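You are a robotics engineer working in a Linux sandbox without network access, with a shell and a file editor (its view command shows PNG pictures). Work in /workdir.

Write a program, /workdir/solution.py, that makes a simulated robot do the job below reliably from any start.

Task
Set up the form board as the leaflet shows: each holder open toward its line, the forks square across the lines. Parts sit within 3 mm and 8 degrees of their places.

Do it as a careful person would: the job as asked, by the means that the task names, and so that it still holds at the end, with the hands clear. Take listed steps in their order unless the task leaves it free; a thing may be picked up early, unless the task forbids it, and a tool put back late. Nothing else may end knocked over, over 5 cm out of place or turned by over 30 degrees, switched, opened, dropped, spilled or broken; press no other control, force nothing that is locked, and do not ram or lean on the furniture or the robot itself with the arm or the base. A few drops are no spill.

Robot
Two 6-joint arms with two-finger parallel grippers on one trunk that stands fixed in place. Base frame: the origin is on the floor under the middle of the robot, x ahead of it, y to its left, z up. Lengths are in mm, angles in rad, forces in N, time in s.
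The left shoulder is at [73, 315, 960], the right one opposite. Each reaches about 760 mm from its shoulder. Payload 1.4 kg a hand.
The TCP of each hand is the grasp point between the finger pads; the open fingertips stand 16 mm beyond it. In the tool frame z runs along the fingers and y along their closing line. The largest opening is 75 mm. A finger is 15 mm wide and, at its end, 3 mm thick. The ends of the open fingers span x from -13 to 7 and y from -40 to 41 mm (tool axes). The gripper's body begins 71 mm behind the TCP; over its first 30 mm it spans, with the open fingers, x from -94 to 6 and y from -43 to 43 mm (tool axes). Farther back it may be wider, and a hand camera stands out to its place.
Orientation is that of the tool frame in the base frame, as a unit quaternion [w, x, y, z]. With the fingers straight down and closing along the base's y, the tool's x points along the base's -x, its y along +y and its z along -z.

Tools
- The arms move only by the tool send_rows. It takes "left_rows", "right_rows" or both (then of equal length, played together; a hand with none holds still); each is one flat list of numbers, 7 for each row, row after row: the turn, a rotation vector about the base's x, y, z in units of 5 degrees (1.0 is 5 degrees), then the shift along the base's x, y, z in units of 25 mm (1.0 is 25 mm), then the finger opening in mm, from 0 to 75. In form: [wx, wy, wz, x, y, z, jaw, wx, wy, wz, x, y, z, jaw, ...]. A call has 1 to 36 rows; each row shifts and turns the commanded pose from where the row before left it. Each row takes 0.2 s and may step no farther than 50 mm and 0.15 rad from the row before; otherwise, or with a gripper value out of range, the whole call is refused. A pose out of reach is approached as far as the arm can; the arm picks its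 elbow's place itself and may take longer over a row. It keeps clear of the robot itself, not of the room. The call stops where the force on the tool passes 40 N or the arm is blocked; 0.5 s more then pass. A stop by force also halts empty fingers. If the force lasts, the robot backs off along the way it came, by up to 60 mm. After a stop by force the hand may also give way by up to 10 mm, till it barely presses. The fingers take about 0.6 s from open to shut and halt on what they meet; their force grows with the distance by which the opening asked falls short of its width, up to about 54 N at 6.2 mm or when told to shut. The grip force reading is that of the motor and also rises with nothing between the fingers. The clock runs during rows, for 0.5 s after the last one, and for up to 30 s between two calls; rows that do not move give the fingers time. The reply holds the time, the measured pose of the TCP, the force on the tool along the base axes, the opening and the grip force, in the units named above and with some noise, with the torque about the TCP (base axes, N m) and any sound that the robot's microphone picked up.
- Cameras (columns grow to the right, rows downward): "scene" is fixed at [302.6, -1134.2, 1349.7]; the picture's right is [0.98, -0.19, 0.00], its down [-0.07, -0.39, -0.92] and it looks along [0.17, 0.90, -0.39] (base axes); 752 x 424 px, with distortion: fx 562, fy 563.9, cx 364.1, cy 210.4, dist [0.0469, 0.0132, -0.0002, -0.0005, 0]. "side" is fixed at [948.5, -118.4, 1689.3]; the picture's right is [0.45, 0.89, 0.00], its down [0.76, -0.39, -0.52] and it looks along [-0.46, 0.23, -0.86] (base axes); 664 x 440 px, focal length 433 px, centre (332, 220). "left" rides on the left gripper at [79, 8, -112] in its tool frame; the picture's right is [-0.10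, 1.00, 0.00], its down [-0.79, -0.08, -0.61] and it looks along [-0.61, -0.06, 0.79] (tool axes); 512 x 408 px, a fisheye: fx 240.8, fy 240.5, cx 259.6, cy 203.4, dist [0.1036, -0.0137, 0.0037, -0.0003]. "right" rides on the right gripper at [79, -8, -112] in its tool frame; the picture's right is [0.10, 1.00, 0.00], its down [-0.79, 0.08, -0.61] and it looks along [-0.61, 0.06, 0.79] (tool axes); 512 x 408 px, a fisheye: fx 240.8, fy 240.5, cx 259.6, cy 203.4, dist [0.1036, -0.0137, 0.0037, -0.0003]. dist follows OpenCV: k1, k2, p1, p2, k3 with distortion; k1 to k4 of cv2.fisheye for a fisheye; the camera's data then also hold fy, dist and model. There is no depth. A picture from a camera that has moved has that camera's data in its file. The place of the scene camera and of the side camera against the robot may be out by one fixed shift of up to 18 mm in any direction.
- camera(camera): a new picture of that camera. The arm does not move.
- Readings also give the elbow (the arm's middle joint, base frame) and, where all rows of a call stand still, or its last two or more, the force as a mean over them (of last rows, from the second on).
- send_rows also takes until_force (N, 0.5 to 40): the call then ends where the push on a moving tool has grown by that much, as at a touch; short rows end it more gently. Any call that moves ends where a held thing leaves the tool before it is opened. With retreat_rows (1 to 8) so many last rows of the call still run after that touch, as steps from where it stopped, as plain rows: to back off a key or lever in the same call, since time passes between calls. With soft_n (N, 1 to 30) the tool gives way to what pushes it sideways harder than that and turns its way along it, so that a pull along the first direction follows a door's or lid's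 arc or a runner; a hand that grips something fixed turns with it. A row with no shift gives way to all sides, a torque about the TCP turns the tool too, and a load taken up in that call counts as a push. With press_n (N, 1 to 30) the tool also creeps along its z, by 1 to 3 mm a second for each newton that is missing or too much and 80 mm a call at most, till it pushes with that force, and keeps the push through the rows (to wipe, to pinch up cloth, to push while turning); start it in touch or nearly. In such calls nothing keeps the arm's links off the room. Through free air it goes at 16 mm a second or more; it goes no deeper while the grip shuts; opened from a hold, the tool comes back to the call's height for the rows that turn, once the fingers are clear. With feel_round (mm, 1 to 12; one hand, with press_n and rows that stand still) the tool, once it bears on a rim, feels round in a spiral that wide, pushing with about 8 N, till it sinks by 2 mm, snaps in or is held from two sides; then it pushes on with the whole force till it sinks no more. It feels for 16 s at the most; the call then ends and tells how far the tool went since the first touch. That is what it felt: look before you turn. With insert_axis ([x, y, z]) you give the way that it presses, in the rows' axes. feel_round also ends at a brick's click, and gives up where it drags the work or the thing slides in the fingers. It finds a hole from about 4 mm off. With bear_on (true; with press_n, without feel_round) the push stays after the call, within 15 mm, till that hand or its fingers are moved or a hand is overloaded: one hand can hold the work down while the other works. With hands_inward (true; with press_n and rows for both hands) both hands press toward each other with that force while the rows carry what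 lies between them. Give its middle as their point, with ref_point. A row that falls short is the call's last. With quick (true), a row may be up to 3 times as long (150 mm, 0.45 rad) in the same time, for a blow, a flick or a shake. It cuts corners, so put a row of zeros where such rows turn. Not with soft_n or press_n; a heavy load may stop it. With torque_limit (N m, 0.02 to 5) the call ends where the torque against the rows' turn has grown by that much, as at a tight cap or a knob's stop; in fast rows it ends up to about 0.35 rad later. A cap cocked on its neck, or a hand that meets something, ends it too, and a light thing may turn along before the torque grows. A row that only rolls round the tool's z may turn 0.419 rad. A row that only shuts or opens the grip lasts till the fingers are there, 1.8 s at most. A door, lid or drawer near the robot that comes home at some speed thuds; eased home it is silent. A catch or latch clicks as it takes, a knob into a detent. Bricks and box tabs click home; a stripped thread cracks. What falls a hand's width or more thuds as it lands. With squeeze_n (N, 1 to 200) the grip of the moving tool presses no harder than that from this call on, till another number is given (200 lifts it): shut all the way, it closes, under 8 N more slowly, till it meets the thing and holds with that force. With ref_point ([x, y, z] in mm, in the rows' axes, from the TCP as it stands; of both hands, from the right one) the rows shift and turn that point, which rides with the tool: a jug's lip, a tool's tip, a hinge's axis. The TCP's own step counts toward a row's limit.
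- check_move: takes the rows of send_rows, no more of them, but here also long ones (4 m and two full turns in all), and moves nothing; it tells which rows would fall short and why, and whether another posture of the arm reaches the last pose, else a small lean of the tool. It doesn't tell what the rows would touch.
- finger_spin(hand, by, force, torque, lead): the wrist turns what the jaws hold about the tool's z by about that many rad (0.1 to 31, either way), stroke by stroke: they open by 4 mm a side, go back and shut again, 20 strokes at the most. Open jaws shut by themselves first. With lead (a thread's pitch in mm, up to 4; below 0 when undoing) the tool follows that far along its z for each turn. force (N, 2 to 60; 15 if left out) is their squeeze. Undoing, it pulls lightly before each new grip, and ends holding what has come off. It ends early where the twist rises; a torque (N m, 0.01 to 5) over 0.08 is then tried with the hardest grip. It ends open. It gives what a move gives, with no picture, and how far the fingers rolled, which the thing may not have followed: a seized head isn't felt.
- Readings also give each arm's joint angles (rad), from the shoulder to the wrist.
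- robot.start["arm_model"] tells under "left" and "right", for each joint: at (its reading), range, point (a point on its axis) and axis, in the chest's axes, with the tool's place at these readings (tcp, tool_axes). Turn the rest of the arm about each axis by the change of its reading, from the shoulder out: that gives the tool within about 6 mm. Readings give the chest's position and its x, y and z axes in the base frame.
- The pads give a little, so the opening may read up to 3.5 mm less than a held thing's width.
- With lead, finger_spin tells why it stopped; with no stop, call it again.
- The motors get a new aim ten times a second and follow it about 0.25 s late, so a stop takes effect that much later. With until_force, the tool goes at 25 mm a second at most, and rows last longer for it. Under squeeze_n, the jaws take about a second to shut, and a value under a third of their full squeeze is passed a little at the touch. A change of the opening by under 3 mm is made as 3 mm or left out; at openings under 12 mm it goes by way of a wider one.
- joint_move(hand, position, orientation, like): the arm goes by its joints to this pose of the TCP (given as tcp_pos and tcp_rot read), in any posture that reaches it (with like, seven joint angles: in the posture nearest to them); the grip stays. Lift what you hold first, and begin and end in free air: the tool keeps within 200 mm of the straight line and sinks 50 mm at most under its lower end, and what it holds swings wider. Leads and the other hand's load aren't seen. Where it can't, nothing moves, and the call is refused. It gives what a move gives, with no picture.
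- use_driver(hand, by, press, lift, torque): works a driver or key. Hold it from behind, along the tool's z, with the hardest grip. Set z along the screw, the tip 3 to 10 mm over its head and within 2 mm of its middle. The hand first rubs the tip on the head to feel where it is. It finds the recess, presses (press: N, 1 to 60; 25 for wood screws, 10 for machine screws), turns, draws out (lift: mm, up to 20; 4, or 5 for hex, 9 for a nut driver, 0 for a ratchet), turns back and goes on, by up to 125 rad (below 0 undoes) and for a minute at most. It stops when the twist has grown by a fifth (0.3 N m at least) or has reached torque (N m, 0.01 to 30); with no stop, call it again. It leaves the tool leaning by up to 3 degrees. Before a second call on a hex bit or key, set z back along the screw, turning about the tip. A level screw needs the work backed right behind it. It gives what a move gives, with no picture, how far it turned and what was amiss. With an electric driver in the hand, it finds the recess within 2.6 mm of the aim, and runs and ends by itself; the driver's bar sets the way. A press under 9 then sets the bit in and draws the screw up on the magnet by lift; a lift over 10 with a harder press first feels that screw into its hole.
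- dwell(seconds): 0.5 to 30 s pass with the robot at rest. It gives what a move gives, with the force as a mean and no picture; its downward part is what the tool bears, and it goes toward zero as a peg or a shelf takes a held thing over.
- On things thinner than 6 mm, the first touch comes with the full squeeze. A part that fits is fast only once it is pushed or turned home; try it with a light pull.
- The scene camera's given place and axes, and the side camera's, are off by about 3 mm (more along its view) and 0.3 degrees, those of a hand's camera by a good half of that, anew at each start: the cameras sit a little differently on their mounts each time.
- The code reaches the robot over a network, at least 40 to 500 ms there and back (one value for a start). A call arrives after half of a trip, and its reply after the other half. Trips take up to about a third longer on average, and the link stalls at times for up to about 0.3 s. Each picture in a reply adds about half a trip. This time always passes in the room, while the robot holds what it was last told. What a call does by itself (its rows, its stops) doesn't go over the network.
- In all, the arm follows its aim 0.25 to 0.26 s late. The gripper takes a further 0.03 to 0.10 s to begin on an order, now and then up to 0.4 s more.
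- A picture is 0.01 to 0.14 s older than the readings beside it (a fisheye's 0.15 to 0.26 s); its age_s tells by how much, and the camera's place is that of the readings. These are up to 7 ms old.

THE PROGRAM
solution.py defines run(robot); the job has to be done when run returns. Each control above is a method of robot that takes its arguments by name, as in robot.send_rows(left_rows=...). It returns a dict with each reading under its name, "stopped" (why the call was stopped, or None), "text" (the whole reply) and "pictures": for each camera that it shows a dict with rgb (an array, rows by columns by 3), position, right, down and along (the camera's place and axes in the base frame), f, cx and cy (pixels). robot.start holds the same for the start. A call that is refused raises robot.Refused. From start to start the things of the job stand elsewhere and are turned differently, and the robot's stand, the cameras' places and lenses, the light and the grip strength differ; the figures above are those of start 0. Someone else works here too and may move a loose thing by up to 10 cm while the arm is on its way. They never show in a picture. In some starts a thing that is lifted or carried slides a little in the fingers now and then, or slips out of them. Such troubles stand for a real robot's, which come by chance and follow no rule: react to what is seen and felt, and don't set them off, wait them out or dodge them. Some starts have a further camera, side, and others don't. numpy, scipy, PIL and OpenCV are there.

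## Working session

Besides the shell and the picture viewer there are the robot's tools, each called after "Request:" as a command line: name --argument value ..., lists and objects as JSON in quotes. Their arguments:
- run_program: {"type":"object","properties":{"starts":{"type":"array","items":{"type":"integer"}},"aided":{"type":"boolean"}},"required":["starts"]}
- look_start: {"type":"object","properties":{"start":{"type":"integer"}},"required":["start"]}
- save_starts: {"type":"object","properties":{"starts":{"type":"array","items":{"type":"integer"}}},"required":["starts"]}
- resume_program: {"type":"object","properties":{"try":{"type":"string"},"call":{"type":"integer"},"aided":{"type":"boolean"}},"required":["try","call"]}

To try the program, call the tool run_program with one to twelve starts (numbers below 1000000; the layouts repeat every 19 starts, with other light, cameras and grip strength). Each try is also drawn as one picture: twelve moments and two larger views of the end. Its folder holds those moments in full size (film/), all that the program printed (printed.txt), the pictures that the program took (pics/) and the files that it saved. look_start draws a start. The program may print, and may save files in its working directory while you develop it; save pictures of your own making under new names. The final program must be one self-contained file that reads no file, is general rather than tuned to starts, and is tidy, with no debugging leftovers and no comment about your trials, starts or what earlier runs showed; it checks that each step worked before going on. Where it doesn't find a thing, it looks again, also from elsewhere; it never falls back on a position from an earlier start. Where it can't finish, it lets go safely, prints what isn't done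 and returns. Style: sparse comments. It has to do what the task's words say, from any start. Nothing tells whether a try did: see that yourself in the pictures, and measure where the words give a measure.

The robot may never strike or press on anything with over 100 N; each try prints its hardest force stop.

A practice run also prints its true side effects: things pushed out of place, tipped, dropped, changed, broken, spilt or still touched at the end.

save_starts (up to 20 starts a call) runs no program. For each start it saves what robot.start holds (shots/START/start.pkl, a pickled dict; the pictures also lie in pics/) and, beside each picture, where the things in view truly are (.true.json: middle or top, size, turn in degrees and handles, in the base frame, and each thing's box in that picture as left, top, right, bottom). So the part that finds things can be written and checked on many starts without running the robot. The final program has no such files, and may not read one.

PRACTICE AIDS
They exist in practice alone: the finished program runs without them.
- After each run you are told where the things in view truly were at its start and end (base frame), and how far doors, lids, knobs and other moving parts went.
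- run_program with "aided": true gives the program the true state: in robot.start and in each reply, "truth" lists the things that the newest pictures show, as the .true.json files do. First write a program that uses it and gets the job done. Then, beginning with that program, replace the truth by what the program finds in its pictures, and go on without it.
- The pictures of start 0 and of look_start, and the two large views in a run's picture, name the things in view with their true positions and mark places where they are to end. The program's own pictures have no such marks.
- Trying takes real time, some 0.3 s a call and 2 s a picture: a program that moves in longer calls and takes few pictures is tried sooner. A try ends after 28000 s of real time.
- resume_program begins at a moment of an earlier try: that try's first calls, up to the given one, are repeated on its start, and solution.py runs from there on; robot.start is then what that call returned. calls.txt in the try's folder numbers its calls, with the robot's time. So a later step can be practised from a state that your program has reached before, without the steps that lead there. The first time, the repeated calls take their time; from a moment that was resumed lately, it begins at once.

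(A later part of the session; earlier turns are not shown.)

```bash
cd /workdir && cat src/60_workplace.py src/65_lookout.py
```

```text
# ---------------------------------------------------------------- getting about and looking

class Unfinished(Exception):
    pass


class Workplace:
    """The arms and what is known of the bench."""

    def __init__(self, robot):
        self.robot = robot
        self.arms = [Arm(robot, "right"), Arm(robot, "left")]
        self.arms[0].partner, self.arms[1].partner = self.arms[::-1]
        self.parts, self.views, self.failed_poses, self.leaflet, self.hold = [], [], [], None, None
        self.solids, self.station, self.grounds = [], None, {}
        self.random, self.numbers = np.random.default_rng(1), itertools.count()

    def set_station(self):
        arm = self.arms[0]
        self.solids = [BENCH] + STATION + [SHOULDER_PLATE.moved(arm.root(arm.x) @ shift(-arm.root_in_base))]
        self.solids += [] if self.leaflet is None else [LEAFLET.moved(self.leaflet)]
        self.station = Ground([([s], np.eye(4)) for s in self.solids])
        self.grounds = {}

    def things(self, without=None):
        return [(p.model, p.T) for p in self.parts if p is not without and p.T is not None]

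    def ground(self, without=None):
        things = self.things(without)
        key = b"".join(T.tobytes() for _, T in things)
        if key not in self.grounds:
            self.grounds = dict(list(self.grounds.items())[-1:])
            self.grounds[key] = Ground([(m.solids, T) for m, T in things], self.station)
        return self.grounds[key]

    def room(self, arm, q, ground, jaw, load=None, other=None):
        """The least room that the arm has in postures q, with a load given as points in the tool's frame."""
        tool, links = arm.links(q)
        near = finger_points(jaw) if load is None else np.vstack([finger_points(jaw), load])
        room = np.minimum(ground.room(carry(tool, near)).min(-1), ground.room(carry(tool, BODY_POINTS)).min(-1) - 4)
        room = np.minimum(room, ground.link_room(links[..., 5:, :]).min(-1))
        bulk = arm.bulk(q)
        if self.leaflet is None:
            room = np.minimum(room, LEAFLET_ZONE.distance(bulk).min(-1) - 45)
        there = arm.partner.bulk(arm.partner.q if other is None else other)
        return np.minimum(room, norm(bulk[..., None, :] - there).min((-1, -2)) - 105)

    def parked(self, arm):
        return inverse(arm.side, pose(rot(UP * 0.9 * arm.side) @ rot((0, -0.25, 0)) @ FINGERS_DOWN, (200, 260 * arm.side, 40)))

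    def postures(self, arm, count, heights=(95, 230)):
        """Random postures with the hand over the bench, fingers roughly down."""
        u = self.random.uniform
        n = 6 * count
        yaw, reach = u(-1.5, 1.5, n), np.sqrt(u(140 ** 2, 560 ** 2, n))
        R = rot(UP * yaw[:, None]) @ rot(np.c_[u(-0.5, 0.5, n), u(-0.8, 0.35, n), np.zeros(n)])
        R = R @ rot(UP * u(-1.8, 1.8, (n, 1))) @ FINGERS_DOWN
        p = arm.root(arm.x)[:3, 3] * (1, 1, 0) + np.c_[reach * np.cos(yaw), reach * np.sin(yaw), u(*heights, n)]
        q = arm.solve(pose(R, p), rough=True)
        return q[(joint_room(q) > 0.12) & (p[:, 0] > (-150 if self.hold else -260))][:count]

    def load(self, arm):
        if self.hold and self.hold.arm is arm:
            return carry(self.hold.H, self.hold.part.model.few_points)

    def route(self, arm, goal, jaw):
        """Postures that lead to the goal through free air, or None."""
        if not np.isfinite(goal).all():
            return None
        ground, load, jaw = self.ground(), self.load(arm), max(jaw, arm.width)
        ends = np.array([arm.q, goal])
        need = self.room(arm, ends, ground, jaw, load) - 1

        def spare(stops):
            stops = [arm.q] + list(stops) + [goal]
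            q = np.vstack([np.linspace(a, b, int(np.abs(b - a).max() / 0.025) + 2) for a, b in zip(stops[:-1], stops[1:])])
            from_ends = norm(arm.links(q)[0][:, None, :3, 3] - arm.links(ends)[0][:, :3, 3])
            return (self.room(arm, q, ground, jaw, load) - np.minimum((need + 0.1 * from_ends).min(1), 14)).min()

        options = [[]]
        for height in (30, 70, 120):
            lifted = arm.solve(shift(UP * height) @ arm.links(ends)[0], rough=True)
            lifted = [q for q in lifted if joint_room(q) > 0.03]
            options += [[q] for q in lifted] + [lifted]
        via = self.postures(arm, 400, (110, 300))
        via = via[np.argsort(norm((via[:, None] - ends) * (1, 1, 1, 0.6, 0.5, 0.3)).sum(1))[:25]]
        options += [[q] for q in via] + [lifted[:1] + [q] + lifted[1:] for q in via[:12]]
        return next((stops + [goal] for stops in options if spare(stops) >= 0), None)

    def go(self, arm, goal, jaw):
        """Moves an arm to a posture, the other arm out of the way first."""
        self.park(arm.partner)
        stops = self.route(arm, goal, jaw)
        if stops is not None:
            arm.travel(stops, jaw=jaw)
        return np.abs(arm.q - goal).max() < 0.08

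    def park(self, arm):
        if np.abs(arm.q - self.parked(arm)).max() > 0.1:
            stops = self.route(arm, self.parked(arm), arm.jaw)
            if stops is None:
                raise Unfinished(f"the {arm.name} arm has no free way back")
            arm.travel(stops)

    def picture(self, arm, reply=None):
        view = arm.look(self.things(), self.hold and (self.hold.part.model, self.hold.H), reply)
        view.balls, view.number = arm.partner.bulk(arm.partner.q), next(self.numbers)
        self.log_view(view)  #dev
        if view.sure and not self.hold:
            self.views = self.views[-44:] + [view]
        return view

    def look(self, arm):
        return self.picture(arm)

    def find_board(self):
        """Finds the board in a start picture, or else from postures high over the bench."""
        tries = [(arm, None) for arm in self.arms]
        tries += [(arm, (r, yaw)) for arm in self.arms for r in (300, 380) for yaw in (0.8, 0.4, 1.1)]
        for arm, where in tries:
            if where:
                other = arm.partner
                other.travel([self.parked(other)])
                R = rot(-UP * arm.side * where[1])
                arm.travel([inverse(arm.side, pose(R @ rot((0, -0.2, 0)) @ FINGERS_DOWN, R @ (where[0], 0, 20)))])
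            if self.picture(arm, None if where else self.robot.start).placed:
                arm.partner.adopt(arm)
                return self.set_station()
        raise Unfinished("the board was not found")

    def sight(self, arm, cameras, P, ground):
        """How well each camera pose shows each point, from 0 to 1."""
        X = carry(inv(cameras), P)
        uv, reach = arm.lens.project(X), norm(X)
        at = np.clip(uv.astype(int), 0, arm.lens.size - 1)
        rays = unit(cameras[:, None, :3, 3] - P)
        seen = arm.lens.inside(uv, 25) & arm.open_view[at[..., 1], at[..., 0]] & ground.in_sight(P, rays)
        return seen * np.minimum((270 / reach) ** 2, 1) * np.clip(rays[..., 2] * 2.2 - 0.45, 0, 1)

    def viewpoints(self, arm, count=500, heights=(95, 230)):
        q = self.postures(arm, count, heights)
        q = q[self.room(arm, q, self.ground(), 75, other=self.parked(arm.partner)) > 19]
        return q, arm.links(q)[0] @ arm.mount(arm.x)

    def go_and_look(self, arm, q, worth):
        """Looks from the best posture that can be reached."""
        detour = (np.abs(q - arm.q) * (1, 1, 1, 0.7, 0.7, 0.5)).max(1)
        for k in np.argsort(-worth / (1 + 0.25 * detour))[:6]:
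            if worth[k] > 0 and self.go(arm, q[k], 75):
                return self.look(arm)

    def survey(self, P, need, least=3.0, most=12, until=lambda: False):
        """Takes pictures till the points have been seen as well as needed, as far as they can be."""
        need, eyes = need * np.ones(len(P)), []
        for arm in sorted(self.arms, key=lambda a: -np.abs(a.q - self.parked(a)).max()):
            mine = arm.side * (P[:, 1] - (self.arms[0].root(self.arms[0].x)[1, 3] + 300)) > -60
            for _ in range(most):
                q, cameras = self.viewpoints(arm)
                if len(arm.fixes) < 2:
                    worth = self.sight(arm, cameras, HOLE_MARKS + (0, 0, 5), self.ground()).sum(1) * least
                else:
                    worth = np.minimum(self.sight(arm, cameras, P[mine], self.ground()), np.minimum(need[mine], 0.7)).sum(1)
                if not len(q) or worth.max() < least or until():
                    break
                novelty = np.min([ramp(norm(cameras[:, :3, 3] - eye), -50, 130) for eye in eyes] + [np.ones(len(q))], axis=0)
                view = self.go_and_look(arm, q, worth * novelty)
                if view and view.sure:
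                    eyes.append(view.T[:3, 3])
                    need = np.maximum(need - np.minimum(self.sight(arm, view.T[None], P, self.ground())[0], 0.7), 0)

    def bench_points(self, step=28):
        P = np.stack(np.meshgrid(np.arange(-195, 320, step), np.arange(-620, 621, step), [0.0]), -1).reshape(-1, 3)
        P[:, 2] = self.station.top(P) + 12
        reach = np.min([norm((P - a.root(a.x)[:3, 3])[:, :2]) for a in self.arms], axis=0)
        return P[(P[:, 2] < 14) & (P[:, 2] > TABLE) & (reach < 740)]

# ---------------------------------------------------------------- keeping track of the parts

Fit = collections.namedtuple("Fit", "T covariance value inside edges lead")
CLEAR_LEAD = 0.12


class Part:
    def __init__(self, colour, fit, since):
        self.colour, self.model, self.since, self.failures = colour, MODELS[colour], since, 0
        self.take(fit)

    def take(self, fit):
        self.fit, self.T = fit, fit.T

    @property
    def centre(self):
        return carry(self.T, self.model.centre)


class Lookout(Workplace):
    def __init__(self, robot):
        super().__init__(robot)
        self.stocked, self.lost = False, {}

    def read_views(self, views):
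        for view in views:
            view.evidence = Evidence(view, self.solids, view.balls)

    def find_leaflet(self):
        """Lays the leaflet's foot where no picture shows the mat, with mat round it."""
        cells = np.stack(np.meshgrid(np.arange(100, 500, 3.0), np.arange(-480, 480, 3.0), [TABLE], indexing="ij"), -1)[:, :, 0]
        mat = np.zeros(cells.shape[:2], np.float32)
        for view in self.views:
            seen = view.evidence.maps["mat"] * view.evidence.bench / np.float32(100)
            uv = view.project(cells)
            mat += sample(seen, uv) * view.lens.inside(uv) * (norm(cells - view.T[:3, 3]) < 600)
        mat = cv2.GaussianBlur(ramp(mat, 0.3, 1), (0, 0), 1)

        def border(out):
            return np.array([(-out, y, 0) for y in np.linspace(-210, 210, 43)]
                            + [(x, s * (210 + out), 0) for s in (1, -1) for x in np.arange(0, 90, 6)])

        def score(T):
            def seen(P):
                return sample(mat, ((carry(T, P)[..., :2] - cells[0, 0, :2]) / 3)[..., ::-1]).mean(1)
            return seen(border(5)) + seen(border(16)) - 2 * seen(border(-5)) - 2 * seen(border(-25) + (10, 0, 0))

        best, spread = np.array([230, 0, 0.0]), np.array([90, 170, 0.45])
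        for k in range(7):
            tried = best + self.random.uniform(-1, 1, (3000 if k else 12000, 3)) * spread * 0.45 ** k
            T = pose(rot(UP * tried[:, 2:]), tried * (1, 1, 0))
            value = score(T)
            best = tried[value.argmax()]
        if value.max() > 0.6:
            self.leaflet = T[value.argmax()]
            self.set_station()

    def best_views(self, views, centre, things, count=4):
        """The pictures that show a place best, from different sides, oldest first; the newest is preferred."""
        P = centre + 9 * np.vstack([np.eye(3), -np.eye(3)[:2], np.zeros(3)])
        rays = unit(np.array([v.T[:3, 3] for v in views]) - centre)
        worth = np.array([self.shown(v, P, things).mean() ** 2 * min((230 / norm(v.T[:3, 3] - centre)) ** 2, 1.3) for v in views])
        chosen, least = [], 0.12 * worth.max()
        worth[-1] *= 2
        while len(chosen) < count and worth.max() > least:
            chosen.append(worth.argmax())
            worth *= np.clip(angle(rays, rays[chosen[-1]]) / 0.6, 0.3, 1)
            worth[chosen] = 0
        return [views[k] for k in sorted(chosen)]

    @staticmethod
    def shown(view, P, things=()):
        at = np.clip(np.rint(view.project(P)).astype(int), 0, view.lens.size - 1)
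        return view.unhidden(P, things) & (view.evidence.front[at[..., 1], at[..., 0]] > norm(P - view.T[:3, 3]) - 3)

    def fit(self, colour, centre, views, things, guess=None, search=False, loyalty=0):
        """The pose of a part near a place: searched among all poses, or only near a guess, which loyalty favours."""
        model = MODELS[colour]
        patches = [Patch(v, centre, model.reach + 18, colour, things) for v in views]
        bearing = [s for s in self.solids if s.distance(centre) < model.radius + 25]

        def score(T, coarse=0):
            gap = support_gap(model, T, bearing)
            unlikely = np.minimum(0.03 * np.maximum(gap - 1.5, 0), 0.4) + 0.06 * np.maximum(-gap - 1.5, 0)
            return match(patches, T, coarse) - unlikely * (0.4 if coarse else 1)

        if guess is None or search:
            T = seeds_near(model, centre, self.random)
            T, _ = climb(score, T, model.centre, np.repeat([0.3, 4], 3), self.random, (90, 50, 30, 16, 8, 5), 4)
            best = T[distinct(model, T, 3)] if guess is None else np.array([T[0], guess])
            T = np.concatenate([best[1:], best[0] @ model.lookalikes])
            T, value = climb(score, T, model.centre, np.repeat([0.12, 2.5], 3), self.random, (26, 14, 8, 6, 5, 4), 2, 24)
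        else:
            T, value = climb(score, guess[None], model.centre, np.repeat([0.06, 2], 3), self.random, (1,) * 6, 2, 50)
        rivals = [k for k in distinct(model, T, 3) if value[k] > value[0] - 0.2]
        prior = np.diag(np.repeat([0.08, 4.0], 3) ** 2)
        fits = [polish(patches, T[k], prior, resting_pulls(model, bearing)) for k in rivals]
        poses = np.array([f[0] for f in fits])
        values = np.maximum(score(poses), value[rivals] - 0.03)
        best = (values if guess is None else values + loyalty * (model.apart(poses, guess)[1] < 0.3)).argmax()
        inside, edges, seen = sum(p.worth * np.array(p.measure(fits[best][0][None]))[:, 0] for p in patches)
        lead = values[best] - np.max(np.delete(values, best), initial=values[best] - 0.25)
        return Fit(*fits[best], values[best], inside / (seen + 0.05), edges / (seen + 0.05), lead)

    def candidates(self, colour, views):
        """Places where patches of a colour in the pictures agree, with their votes."""
        found = [(v.T[:3, 3], ray, reach) for v in views for ray, reach in zip(*blobs(v, colour))]
        if not found:
            return []
        heights = np.arange(-10, {"orange": 36, "black": 14}.get(colour, 24), 3.0)
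        P = np.array([eye + np.outer(reach + heights / ray[2], ray) for eye, ray, reach in found])
        above = P[..., 2] - self.station.top(P)
        votes, weight = np.zeros(P.shape[:2]), np.full(P.shape[:2], 0.3)
        for v in views:
            worth = self.shown(v, P) * np.minimum((260 / norm(P - v.T[:3, 3])) ** 2, 1)
            votes += worth * sample(cv2.blur(v.evidence.maps[colour] / np.float32(100), (5, 5)), v.project(P))
            weight += worth
        votes = votes / weight - 0.002 * np.abs(above - 18) - 2 * ((above < 2) | (above > 70))
        best = votes.argmax(1)
        return sorted(((votes[i, k], P[i, k], found[i][0]) for i, k in enumerate(best)), key=lambda c: -c[0])

    def explained(self, P, eye):
        """Whether a known part lies on the line from the eye through the point."""
        rays = unit(P + 2.5 * np.vstack([np.eye(3), -np.eye(3)]) - eye)
        return any(np.isfinite(depth(m.solids, carry(inv(T), eye), rays @ T[:3, :3])).any()
                   for m, T in self.things() if norm(np.cross(rays[0], carry(T, m.middle) - eye)) < m.radius + 5)

    def missing(self, colour):
        return STOCK[colour] - sum(p.colour == colour for p in self.parts)

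    def detect(self, views, colours=("red", "blue", "yellow", "green", "orange", "black", "white")):
        """Adds the parts of these colours that the pictures show and that are not known yet."""
        for colour in colours:
            tried = []
            for vote, P, eye in self.candidates(colour, views):
                surplus = self.missing(colour) <= 0
                if vote < (0.4 if surplus else 0.08) or len(tried) > 12:
                    break
                if self.explained(P, eye) or any(norm(P - Q) < 9 for Q in tried):
                    continue
                tried.append(P)
                chosen = self.best_views(views, P, self.things())
                fit = chosen and self.fit(colour, P, chosen, self.things())
                if fit and self.believable(colour, fit) and fit.value > 0.55 * surplus:
                    self.parts.append(Part(colour, fit, views[0].number))

    def believable(self, colour, fit, part=None):
        mine = carry(fit.T, MODELS[colour].few_points)
        overlap = max((np.mean(distance(m.solids, carry(inv(T), mine)) < -1) for m, T in self.things(part)), default=0)
        return fit.value > 0.3 and fit.inside + 0.6 * fit.edges > 0.36 and overlap < 0.1

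    def views_since(self, number):
        return [v for v in self.views if v.number >= number]

    def refit(self, part, search=False):
        views = self.views_since(part.since)
        views = views and self.best_views(views, part.centre, self.things(part))
        if views:
            loyalty = 0.15 * (hole_of(part.model, part.T) is not None)
            part.take(self.fit(part.colour, part.centre, views, self.things(part), part.T, search, loyalty))

    def take_stock(self):
        """Reads the pictures so far: the leaflet's place, then the parts."""
        for view in self.views:
            view.arm.replace(view, self.things())
        self.read_views(self.views)
        self.find_leaflet()
        self.read_views(self.views)
        self.detect(self.views)
        for view in self.views:
            view.arm.replace(view, self.things())
        for part in self.parts:
            self.refit(part, search=part.fit.lead < CLEAR_LEAD)
        self.stocked = True

    def forget(self, part, where, since):
        self.parts.remove(part)
        self.lost[part.colour] = where, since

    def review(self, view):
        """Follows what a new picture shows to have changed."""
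        for part in [p for p in self.parts if p.T is not None and p.since <= view.number]:
            things = self.things(part)
            if norm(part.centre - view.T[:3, 3]) > 340 or self.shown(view, carry(part.T, part.model.hull), things).mean() < 0.3:
                continue
            patch = Patch(view, part.centre, part.model.reach + 4, part.colour, things)
            inside, edges, seen = np.ravel(patch.measure(part.T[None], 1))
            if seen < 0.6 or (inside + 0.6 * edges) / seen > 0.5 * min(part.fit.value, 1):
                continue
            fit = self.fit(part.colour, part.centre, [view], things, part.T, True)
            self.log('review', part.colour, part.centre, np.array([inside, edges, seen, part.fit.value]), np.array(fit[2:]), np.array(part.model.apart(fit.T, part.T)))  #dev
            if not self.believable(part.colour, fit, part):
                if fit.inside < -0.15 or inside / seen < -0.3:
                    self.forget(part, part.centre, view.number)
            elif fit.value > inside + 0.6 * edges + 0.35 and np.any(np.greater(part.model.apart(fit.T, part.T), (5, 0.3))):
                part.take(fit)
                part.since = view.number
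        self.detect([view])

    def look(self, arm):
        view = self.picture(arm)
        if self.stocked:
            self.read_views([view])
            if view.sure:
                self.review(view)
        return view

    def search(self, colour):
        """Looks for a part: round where it was last seen, then all over the bench."""
        where, since = self.lost.pop(colour, (None, 0))
        P, known = self.bench_points(20), self.missing(colour)
        areas = [] if where is None else [P[norm((P - where)[:, :2]) < r] for r in (115, 240)]
        for area in areas + [P]:
            since = next(self.numbers) if area is P else since
            self.survey(area, 1.1, max(len(area) / 150, 2), until=lambda: self.missing(colour) < known)
            if self.missing(colour) >= known and self.views_since(since):
                self.detect(self.views_since(since), [colour])
            if self.missing(colour) < known:
                return

    def inspect(self, parts):
        """Looks at parts afresh, from more than one side."""
        if parts:
            since = next(self.numbers)
            self.survey(np.array([p.centre + (0, 0, p.model.reach) for p in parts]), 1.1, 0.25, 5)
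            for part in parts:
                views = self.views_since(since)
                if part in self.parts and views and self.best_views(views, part.centre, self.things(part)):
                    part.since = since
                    self.refit(part, search=True)
                    self.log_part('inspected', part)  #dev
```

```bash
cd /workdir && cat src/70_planning.py src/80_handling.py
```

```text
# ---------------------------------------------------------------- grasps and moves

Grasps = collections.namedtuple("Grasps", "tools widths costs")
Hold = collections.namedtuple("Hold", "arm part H")
Step = collections.namedtuple("Step", "cost part arm grasp pick opening target")
PAD_MIDDLE = np.array([1.0, 0, 6])
PAD = np.array([(x, 0, z) for z in np.arange(-11, 15.0, 2) for x in np.arange(5.5, -3 - 0.71 * (15.5 - z), -2)])
ACROSS = {"y": np.eye(3), "x": rot((0, 0, PI / 2)), "z": rot((PI / 2, 0, 0))}
Grip = collections.namedtuple("Grip", "across width pad_places cost bearing", defaults=[0, 0])
GRIPS = {"holder": [Grip("y", 35.6, ((-9, 0, 9), [0], (12, 16))), Grip("x", 45.6, ([0], (-13, 0, 13), (7, 12)), 0.7),
                    Grip("z", 23.3, ((0, 8, 15), (-13, 13), [12]), 1.2), Grip("z", 29.3, ([-20], (-11, 11), [15]), 1.5)],
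         "nest": [Grip("y", 24, ([0], [0], (12, 17, 22)))],
         "post": [Grip("y", 13, ([0], [0], (16, 24, 32, 40)))],
         "fork": [Grip("y", 13.6, ((-5, 0, 5), [0], (7, 10, 12))), Grip("x", 26.4, ([0], [0], (4, 8)), 1.5),
                  Grip("x", 29.6, ([0], [0], [57]), 2.5, bearing=50)]}
# per kind: which way of the part points down when it lies still, and about how many more moves it then needs
RESTS = {"holder": [((0, 0, -1), 1), ((0, 0.67, -0.74), 1), ((0, -0.67, -0.74), 1), ((-1, 0, 0), 2), ((0, 1, 0), 2), ((0, -1, 0), 2)],
         "nest": [((1, 0, 0), 2)], "post": [((1, 0, 0), 2)], "fork": [((0, 1, 0.05), 3), ((1, 0, -0.1), 2)]}


@functools.cache
def grasps_of(model):
    """Tool poses in the part's frame at which both pads bear on it."""
    found = []
    for across, width, points, extra, bearing in GRIPS[model.kind]:
        flips = (0, PI) if model.symmetry == 1 else (0,)
        for p, flip, pitch in itertools.product(itertools.product(*points), flips, rad(np.arange(-180, 180, 7.5))):
            G = pose(ACROSS[across] @ rot(UP * flip) @ rot((0, pitch, 0)) @ FINGERS_DOWN, p) @ shift(-PAD_MIDDLE)
            x, y, z = carry(inv(G), model.points).T
            behind_finger = (np.abs(y) > width / 2 + 1) & (z < 17.5) & (x < 8.5) & (x > -5 - np.minimum(15.5 - z, 60))
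            if z.min() < -56 or (behind_finger.any() and model is not POST):
                continue
            pads = [carry(G, PAD + (0, s * (width / 2 - 0.8), 0)) for s in (1, -1)]
            borne = bearing or min((distance(model.solids, P) < 0) @ np.where(PAD[:, 2] > 0, 4, 1.5) for P in pads)
            if borne > 40:
                found.append((G, width, extra + 50 / borne + 2 * behind_finger.any()))
    return Grasps(*map(np.array, zip(*found)))


@functools.cache
def rests_of(model):
    facets = ConvexHull(model.hull).equations
    best = [facets[(facets[:, :3] @ unit(down)).argmax()] for down, _ in RESTS[model.kind]]
    return [(pose(align(f[:3], -UP), -f[3] * UP), moves) for f, (_, moves) in zip(best, RESTS[model.kind])]


def spins(model, T):
    """The poses that are the same as T for this part."""
    if model.symmetry == 0 and abs(T[2, 2]) < 0.99:
        T = T @ turn(UP * np.arctan2(T[2, 1], T[2, 0]))
    return T @ turn(UP * np.linspace(0, 2 * PI, model.symmetry or 24, endpoint=False)[:, None])


def way_up(tool):
    """The steepest direction in which the open fingers can leave a part."""
    return unit(UP - tool[..., 2:3, 1] * tool[..., :3, 1])


def span(model, tools):
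    return 2 * np.abs(carry(inv(tools), model.hull)[..., 1]).max(-1)


class Planner(Lookout):
    def strain(self, arm, tools, spans, ground, picking, lenient=False):
        """How awkward each tool pose is (inf if it can't be used), and the opening to use there."""
        cost, opening = np.full(len(tools), np.inf), np.zeros(len(tools))
        least = 1.5 if lenient or (self.hold and not picking) else 3
        k = np.flatnonzero((tools[:, 2, 2] < -0.3) & (np.abs(tools[:, 2, 1]) < 0.8))
        for bad_arm, bad in self.failed_poses:
            if bad_arm is arm:
                k = k[norm(untwist(inv(bad) @ tools[k]) * np.repeat([1 / 0.2, 1 / 12], 3)) > 1] if len(k) else k
        if len(k):
            q = arm.solve(shift(way_up(tools[k]) * np.array([0, 35, 75])[:, None, None]) @ tools[k], rough=True)
            slack = joint_room(q)
            ok = slack[:2].min(0) > 0.015 * least
            k, q, slack = k[ok], q[0, ok], slack[:, ok]
        if not len(k):
            return cost, opening
        T = tools[k]
        links = arm.links(q)[1][:, 5:]
        room = np.minimum(ground.room(carry(T, BODY_POINTS)).min(1) - 3, ground.link_room(links).min(1))
        base = (0.7 * ramp(slack[:2].min(0), 0.3, 0.045) + 0.5 * (slack[2] < 0.03) + 0.04 * np.maximum(12 - room, 0) ** 2
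                + 0.6 * angle(T[:, :3, 2], -UP) ** 2 + 1.5 * T[:, 2, 1] ** 2)
        k, T, base = k[room >= least], T[room >= least], base[room >= least]

        def finger_room(jaw):
            aside = np.sign(FINGERS[:, 1:2]) * (jaw[:, None, None] / 2 * T[:, None, :3, 1])
            return ground.room(carry(T, FINGERS) + aside + 3 * UP).min(1, initial=99)

        shut = finger_room(spans[k])
        for gap, extra in ((22, 0), (11, 0.8)) if picking else ((12, 0), (7, 0.5)):
            jaw = np.minimum(spans[k] + gap, 75)
            room = np.minimum(shut, finger_room(jaw))
            value = np.where(room >= least, base + extra + 0.07 * np.maximum(8 - room, 0) ** 2, np.inf)
            opening[k] = np.where(value < cost[k], jaw, opening[k])
            cost[k] = np.minimum(value, cost[k])
        return cost, opening

    def options(self, arm, model, T, grasps, ground, picking, askew=False):
        """For each grasp on the part at T: its cost, the tool's pose and the opening. Askew, the fingers straighten the part."""
        poses = spins(model, T)
        if askew:
            poses = moved_about(poses[:, None], model.centre, 0.3 * np.vstack([np.eye(6)[:3], -np.eye(6)[:3]])).reshape(-1, 4, 4)
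        tools = poses[:, None] @ grasps
        spans = np.broadcast_to(span(model, grasps) + 0.3 * model.radius * askew, tools.shape[:2])
        cost, opening = (x.reshape(spans.shape) for x in self.strain(arm, tools.reshape(-1, 4, 4), spans.ravel(), ground, picking))
        best = cost.argmin(0), np.arange(len(grasps))
        return cost[best], tools[best], opening[best]

    def is_free(self, model, T, ground, gap=3):
        P = carry(T, model.few_points)
        return ground.room(P + (np.maximum(P[:, 2:], self.station.top(P)[:, None] + gap + 1) - P[:, 2:]) * UP).min() >= gap

    def waysides(self, part, ground, count):
        """Poses in which the part could wait, each with a cost and about how many more moves it then needs."""
        model, found = part.model, []
        if len(model.pins) == 1:
            holes = SPARE_HOLES + [p[:2] for p in NEST_PLACES + POST_PLACES + FORK_PLACES] + HOLDER_HOLES
            seats = [place_pose((*h, yaw)) for h in holes for yaw in range(0, 180, 30 if model.symmetry else 180)]
        else:
            seats = [place_pose((x, y, yaw + more)) for x, y, yaw in HOLDER_PLACES.values() for more in (0, 180)]
        found = [(T, 0.0 if norm(T[:2, 3] - SPARE_HOLES).min() < 1 else 0.4, 1) for T in seats if self.is_free(model, T, ground, 6)]
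        wanted, rests = len(found) + count, rests_of(model)
        for _ in range(30 * count):
            rest, moves = rests[self.random.integers(len(rests))]
            T = turn(UP * self.random.uniform(0, 2 * PI)) @ rest
            at = self.random.uniform((-170, -470, 0), (90, 470, 0))
            at[2] = self.station.top(at)
            T = shift(at - carry(T, model.centre) * (1, 1, 0)) @ T
            P = carry(T, model.few_points)
            feet = P[P[:, 2] < at[2] + 3]
            level = np.abs(self.station.top(at + 1.3 * (P - at)) - at[2]).max() < 0.5 and TABLE - 1 < at[2] < 1
            if level and HOLES.query(feet[:, :2])[0].min() > 11 and self.is_free(model, T, ground, 12):
                found.append((T, 1.5 if T[2, 2] > 0.99 else 0.8, moves))
            if len(found) == wanted:
                break
        return found

    def picks(self, part, ground, hold=None):
        """Per arm: the grasps that can be had now, with their costs, tool poses and openings."""
        if hold:
            return {hold.arm: (inv(hold.H)[None], np.zeros(1), [None], [None])}
        grasps, found = grasps_of(part.model), {}
        for askew in (False, True):
            for arm in self.arms:
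                cost, tools, openings = self.options(arm, part.model, part.T, grasps.tools, ground, True, askew)
                k = np.flatnonzero(np.isfinite(cost))
                if len(k):
                    found[arm] = grasps.tools[k], (cost + grasps.costs)[k] + 3 * askew, tools[k], openings[k]
            if found:
                break
        return found

    def best_step(self, part, picks, target, ground):
        steps = [Step(np.inf, part, *[None] * 5)]
        for arm, (grasps, costs, tools, openings) in picks.items():
            total = costs + self.options(arm, part.model, target, grasps, ground, False)[0]
            k = total.argmin()
            steps.append(Step(total[k], part, arm, grasps[k], tools[k], openings[k], target))
        return min(steps, key=lambda s: s.cost)

    def some(self, costs, count):
        """Indices of a few cheap entries, not all alike."""
        order = np.argsort(costs + self.random.uniform(0, 2.5, len(costs)))[:count]
        return order[np.isfinite(costs[order])]

    def relay(self, part, goal, picks, ground, count):
        """The best first step by way of a wayside."""
        model, grasps, lasts = part.model, grasps_of(part.model), {}
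        few = 60 if model.symmetry else 14
        picks = {arm: tuple(np.asarray(x)[k] for x in pick) for arm, pick in picks.items() for k in [self.some(pick[1], few)]}
        for arm in self.arms:
            costs = self.options(arm, model, goal, grasps.tools, ground, False)[0] + grasps.costs
            k = self.some(costs, 2 * few)
            if len(k):
                lasts[arm] = grasps.tools[k], costs[k]
        best = Step(np.inf, part, *[None] * 5)
        for T, extra, moves in self.waysides(part, ground, count) if lasts else []:
            if part.T is not None and np.all(np.less(model.apart(T, part.T), (15, 0.3))):
                continue
            step = self.best_step(part, picks, T, ground)
            if step.cost + extra + 3 < best.cost:
                rest = min((costs + self.options(arm, model, T, tools, ground, True)[0]).min() for arm, (tools, costs) in lasts.items())
                far = min(norm((T[:3, 3] - arm.root(arm.x)[:3, 3])[:2]) for arm in lasts)
                total = step.cost + extra + 3 + min(rest, 8 + 6 * moves + abs(far - 380) / 60)
                best = min(best, step._replace(cost=total), key=lambda s: s.cost)
        return best

    def plan(self, parts, goal, hold=None):
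        """The next step towards having one of the parts at the goal, or None."""
        steps, picks = [], {}
        for part in parts:
            ground = self.ground(part)
            if self.is_free(part.model, goal, ground, 1.5):
                picks[part] = self.picks(part, ground, hold)
                steps.append(self.best_step(part, picks[part], goal, ground))
        steps = [s._replace(cost=s.cost + 2 * s.part.failures) for s in steps]
        easiest = sorted((p for p in picks if picks[p]), key=lambda p: min(x[1].min() for x in picks[p].values()) + 2 * p.failures)
        for part, count, good in [(p, 50, 5) for p in easiest[:1]] + [(p, 250, 17) for p in easiest[:2]]:
            if min(s.cost for s in steps) > good:
                steps.append(self.relay(part, goal, picks[part], self.ground(part), count))
        return min((s for s in steps if np.isfinite(s.cost)), key=lambda s: s.cost, default=None)


# ---------------------------------------------------------------- the part in the fingers

def straightened(model, H, grasp):
    """A part's pose in the hand once the fingers have shut on it."""
    H = model.nearest(H, inv(grasp))
    H = moved_about(H, model.centre, np.r_[rotvec(align(H[:3, :3] @ grasp[:3, 1], (0, 1, 0))), 0, 0, 0])
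    return shift((0, -carry(H, grasp[:3, 3])[1], 0)) @ H


# when a held part is looked at: how freely its pose follows the picture, and how much better a slid pose must match
LOOKS = {"gripped": (1.0, 0.15), "carried": (0.3, 0.08), "missed": (1.0, 0.03)}


def fit_in_hand(patch, H, freedom, resting, random):
    """A held part's pose if it has stayed near H and if it has slid, and how much better the second matches."""
    model, view = patch.model, patch.view
    tool, centre, y = view.tool, carry(H, model.centre), np.array([0, 1.0, 0])
    sight = unit((centre - view.mount[:3, 3]) * (1, 0, 1))
    small = freedom * np.array([np.r_[0.015 * y, 0, 0, 0], np.r_[0, 0, 0, 0.8 * sight], np.r_[0, 0, 0, 1.5 * np.cross(sight, y)]])
    stay = small.T @ small + np.diag((freedom * np.array([0.015, 0.005, 0.015, 0.2, 0.6, 0.2])) ** 2)
    large = np.array([0.1 * np.r_[y, np.cross(y, centre - PAD_MIDDLE)], np.r_[0, 0, 0, 3 * tool[2, :3] * (1, 0, 1)]])
    slide = stay + large.T @ large + np.diag([0, 0, 0, 0.3, 0, 0.3])

    def change(poses, covariance):
        steps = np.concatenate([rotvec(poses[..., :3, :3] @ H[:3, :3].T), carry(poses, model.centre) - centre], -1)
        return steps @ np.linalg.inv(np.linalg.cholesky(covariance)).T

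    def score(poses, coarse=0):
        return match([patch], tool @ poses, coarse) - 0.03 * np.log1p(norm(change(poses, slide)) ** 2 / 2)

    def refined(start, covariance):
        def pulls(T):
            gone, tip = change(inv(tool) @ T, covariance), carry(T, -PIN_LENGTH * UP)
            rows = np.c_[np.linalg.solve(np.linalg.cholesky(covariance), np.kron(np.eye(2), tool[:3, :3].T)), -gone]
            touch = resting * np.r_[np.cross(tip - carry(T, model.centre), UP), UP, -0.7 - tip[2]]
            return np.vstack([rows / (max(norm(gone) / 3, 1) if covariance is slide else 1), touch])
        return inv(tool) @ polish([patch], tool @ start, np.diag(np.repeat([0.1, 5.0], 3) ** 2), pulls)[0]

    flips = H @ model.lookalikes
    flips = flips[np.abs(flips[:, 1, :3] @ H[1, :3]) > 0.9] if model.symmetry else flips
    slides = random.normal(size=(400, 6)) * (0, 0.3, 0, 3, 0, 4) * random.uniform(0, 2, (400, 1))
    seeds = np.concatenate([flips, moved_about(H, carry(inv(H), PAD_MIDDLE), slides)])
    found, _ = climb(score, seeds, model.centre, np.array([0.01, 0.08, 0.01, 1.5, 0.5, 1.5]), random, (40, 20, 10, 5, 3, 2), 2)
    stayed, slid = refined(H, stay), refined(found[0], slide)
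    values = score(np.array([H, stayed, slid]))
    return stayed, slid, values[2] - values[:2].max()


# ---------------------------------------------------------------- picking and placing

class Dropped(Exception):
    pass


# a try at a hole: how far aside along the camera's view, then the heights and radii of the circles on the way down
NARROW, WIDE = ((17, 9, 3, -4), (1, 3, 3, 0.5)), ((17, 8, 4, 0, -4, -4), (0, 2, 4, 6, 3, 0))
TRIES = [(0, NARROW), (0, WIDE), (4, NARROW), (-4, NARROW), (8, WIDE), (-8, WIDE)]


class Handler(Planner):
    def above(self, arm, tool, way, jaw):
        """The lowest posture on the way up from a tool pose that is in free air."""
        q = arm.solve(shift(way * np.arange(25, 116, 10.0)[:, None]) @ tool)
        q = q[np.logical_and.accumulate(joint_room(q) > 0.005)]
        if not len(q):
            return arm.solve(tool)
        return q[np.minimum(self.room(arm, q, self.ground(), jaw, self.load(arm), self.parked(arm.partner)), 14).argmax()]

    def rise(self, arm, way):
        q = self.above(arm, arm.tool, way, arm.width)
        if np.isfinite(q).all():
            arm.glide(arm.links(q)[0])

    def opening_at(self, arm, tool, width, ground, picking):
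        """The opening to use at a tool pose, or None if there is no room there or on the way down to it."""
        cost, opening = self.strain(arm, tool[None], np.array([width]), ground, picking, True)
        way = shift(way_up(tool) * np.arange(10, 61, 10.0)[:, None]) @ tool
        if np.isfinite(cost[0]) and ground.room(carry(way, np.vstack([finger_points(opening[0]), BODY_POINTS]))).min() > 0:
            return opening[0]
        self.failed_poses.append((arm, tool))
        self.log('no room at tool pose', cost)  #dev

    def check_hold(self):
        if self.hold.arm.width < 4:
            raise Dropped

    def look_at_hold(self, when, resting=False):
        """Measures how the part lies in the fingers; resting, its pin stands on the board."""
        self.check_hold()
        arm, part, H = self.hold
        model, view = part.model, self.picture(arm)
        self.read_views([view])
        patch = Patch(view, carry(view.tool @ H, model.centre), model.reach + 20, part.colour, self.things())
        freedom, margin = LOOKS[when]
        stayed, slid, gain = fit_in_hand(patch, H, freedom, resting, self.random)
        self.hold = Hold(arm, part, slid if gain > margin else stayed)
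        self.log_hold(view, patch, H, when, slid, gain)  #dev
        view.evidence.cover(view, model, view.tool @ self.hold.H)
        if view.sure:
            self.review(view)

    def fetch(self, step):
        """Grips the part and lifts it; nothing is held afterwards if the step has to be planned anew."""
        arm, part, model, planned = step.arm, step.part, step.part.model, step.part.T
        if not self.go(arm, self.above(arm, step.pick, way_up(step.pick), step.opening), step.opening):
            self.log('no way to the pick')  #dev
            return self.failed_poses.append((arm, step.pick))
        self.look(arm)
        if part not in self.parts:
            return
        self.refit(part, search=part.fit.lead < CLEAR_LEAD)
        self.log_part('before pick', part)  #dev
        if np.any(np.greater(model.apart(part.T, planned), (10, 0.3))):
            return
        tool = model.nearest(part.T, planned) @ inv(planned) @ step.pick
        opening = self.opening_at(arm, tool, span(model, inv(part.T) @ tool), self.ground(part), True)
        if opening is None:
            return
        way = way_up(tool)
        arm.glide(shift(way * max(way @ (arm.tool - tool)[:3, 3] - 10, 10)) @ tool, tool, jaw=opening, speed=70)
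        arm.settle(tool, PAD_MIDDLE, 1.2, 2)
        H = straightened(model, inv(arm.tool) @ part.T, step.grasp)
        self.log('at grasp', untwist(inv(tool) @ arm.tool) * np.repeat([57.3, 1], 3), 'opening %.0f' % opening)  #dev
        arm.grip(0)
        grasps = grasps_of(model)
        width = grasps.widths[norm((grasps.tools - step.grasp).reshape(-1, 16)).argmin()]
        self.log('gripped', arm.width, 'of', width)  #dev
        if not width - 5 < arm.width < width + (7 if model is POST else 2.5):
            part.failures += 1
            self.failed_poses.append((arm, tool))
            return self.release(arm, part, opening, False)
        self.hold, part.T = Hold(arm, part, H), None
        self.look_at_hold("gripped")
        self.rise(arm, UP)
        self.check_hold()

    def release(self, arm, part, opening, seated):
        """Opens the fingers, takes them off the part and looks at it."""
        arm.grip(opening)
        if arm.width < opening - 4:
            arm.grip(opening + 4)
        self.hold, part.since = None, next(self.numbers)
        self.rise(arm, way_up(arm.tool))
        self.look(arm)
        if part in self.parts:
            self.refit(part)
            self.log_part('released', part)  #dev
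            if not seated or hole_of(part.model, part.T) is None:
                self.inspect([part])

    def tool_for(self, target):
        """The nearest tool pose that has the held part at the target."""
        arm, part, H = self.hold
        return part.model.nearest(target, arm.tool @ H) @ inv(H)

    def height(self):
        return (self.hold.arm.tool @ self.hold.H)[2, 3]

    def insert(self, target):
        """Lowers the pins into their holes in small circles, and tries again where they meet the board."""
        arm = self.hold.arm
        for aside, (heights, radii) in TRIES:
            first = self.tool_for(target)
            tool = shift(aside * unit((first[:3, :3] @ arm.given_mount[:3, 2]) * (1, 1, 0))) @ first
            way = shift(UP * np.array(heights)[:, None]) @ tool
            arm.glide(shift(UP * max(self.height() - PIN_LENGTH - 12, 2)) @ way[0], way[0], speed=60)
            arm.settle(way[0], carry(self.hold.H, -PIN_LENGTH * UP), 1.5, 2)
            self.log('over', carry(arm.tool @ self.hold.H, -PIN_LENGTH * UP) - target[:3, 3])  #dev
            arm.wiggle(way, radii)
            self.log('down', carry(arm.tool @ self.hold.H, np.zeros(3)) - target[:3, 3], arm.force)  #dev
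            if 3 < self.height() < 10.5:
                arm.wiggle(shift(-UP * np.array([[4], [10], [12], [4]])) @ first, (0, 3, 3, 0))
                self.log('pushed', carry(arm.tool @ self.hold.H, np.zeros(3)) - target[:3, 3], arm.force)  #dev
            self.check_hold()
            if self.height() > 4.5:
                self.look_at_hold("missed", resting=self.height() > 10.5)
            if self.height() < 6:
                return True
            arm.glide(shift(UP * (PIN_LENGTH + 8 - self.height())) @ arm.tool, speed=40, free=False)
            if angle(self.tool_for(target)[:3, 2], first[:3, 2]) > 0.12:
                return None
        return False

    def set_down(self, target):
        """Puts the held part at the target. True: done; None: to be planned anew; False: the pins would not go in."""
        arm, part, H = self.hold
        model, seat = part.model, hole_of(part.model, target) is not None
        cost, tools, _ = self.options(arm, model, target, inv(H)[None], self.ground(), False)
        if not np.isfinite(cost[0]) or not self.go(arm, self.above(arm, tools[0], UP, arm.width), 0):
            self.log('no way to the place', cost)  #dev
            return self.failed_poses.extend((arm, T @ inv(H)) for T in (spins(model, target) if model.symmetry else tools @ H))
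        self.look_at_hold("carried")
        tool = self.tool_for(target)
        opening = self.opening_at(arm, tool, span(model, inv(self.hold.H)), self.ground(), False)
        if opening is None or not self.is_free(model, target, self.ground(), 1.5) or angle(tool[:3, 2], tools[0, :3, 2]) > 0.25:
            return None
        if seat:
            done = self.insert(target)
            if not done:
                self.rise(arm, UP)
                return done
        else:
            arm.glide(shift(UP * 15) @ tool, shift(UP * 5) @ tool, speed=60)
            arm.glide(shift(-UP * 2.5) @ tool, speed=25, free=False)
        self.check_hold()
        part.T = target
        self.release(arm, part, opening, seat)
        return True

    def anywhere(self):
        """A pose in which the held part just touches free ground, however it is turned."""
        arm, part, H = self.hold
        T = arm.links(self.postures(arm, 900))[0] @ H
        P = carry(T, part.model.few_points)
        T = shift(-UP * (P[..., 2] - self.station.top(P)).min(1)[:, None]) @ T
        T = T[(np.abs(T[:, :3, 3] - (0, 0, 0)) < (120, 470, 70)).all(1)]
        cost = self.strain(arm, T @ inv(H), np.full(len(T), span(part.model, inv(H))), self.ground(), False)[0]
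        room = self.ground().room(T[:, None, :3, 3] * (1, 1, 0) + 40 * SIGHTS[::8] * (1, 1, 0) + 12 * UP).min(1, initial=9)
        order = np.argsort(cost - 0.3 * room)
        return next((T[k] for k in order if np.isfinite(cost[k]) and self.is_free(part.model, T[k], self.ground(), 12)), None)

    def deliver(self, target, goal):
        """Gets the held part out of the hand: at the target, else on its way to the goal, else anywhere."""
        for attempt in range(9):
            if attempt or target is None:
                step = self.plan([self.hold.part], goal, self.hold) if attempt < 5 and goal is not None else None
                target = step.target if step else self.anywhere()
                self.log('replanned', None if target is None else target[:3, 3], step and step.cost)  #dev
            done = None if target is None else self.set_down(target)
            if done:
                return
            if done is False:
                self.hold.part.failures += 1
                goal = None
        self.let_go()

    def let_go(self):
        """Lowers the held part onto what is below it and opens the fingers."""
        arm, part, H = self.hold
        P = carry(arm.tool, np.vstack([self.load(arm), finger_points(arm.width), BODY_POINTS]))
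        arm.glide(shift(-UP * np.clip((P[:, 2] - self.ground().top(P)).min(), 0, 250)) @ arm.tool, speed=50, free=False)
        part.T = arm.tool @ H
        self.release(arm, part, arm.width + 14, False)
```

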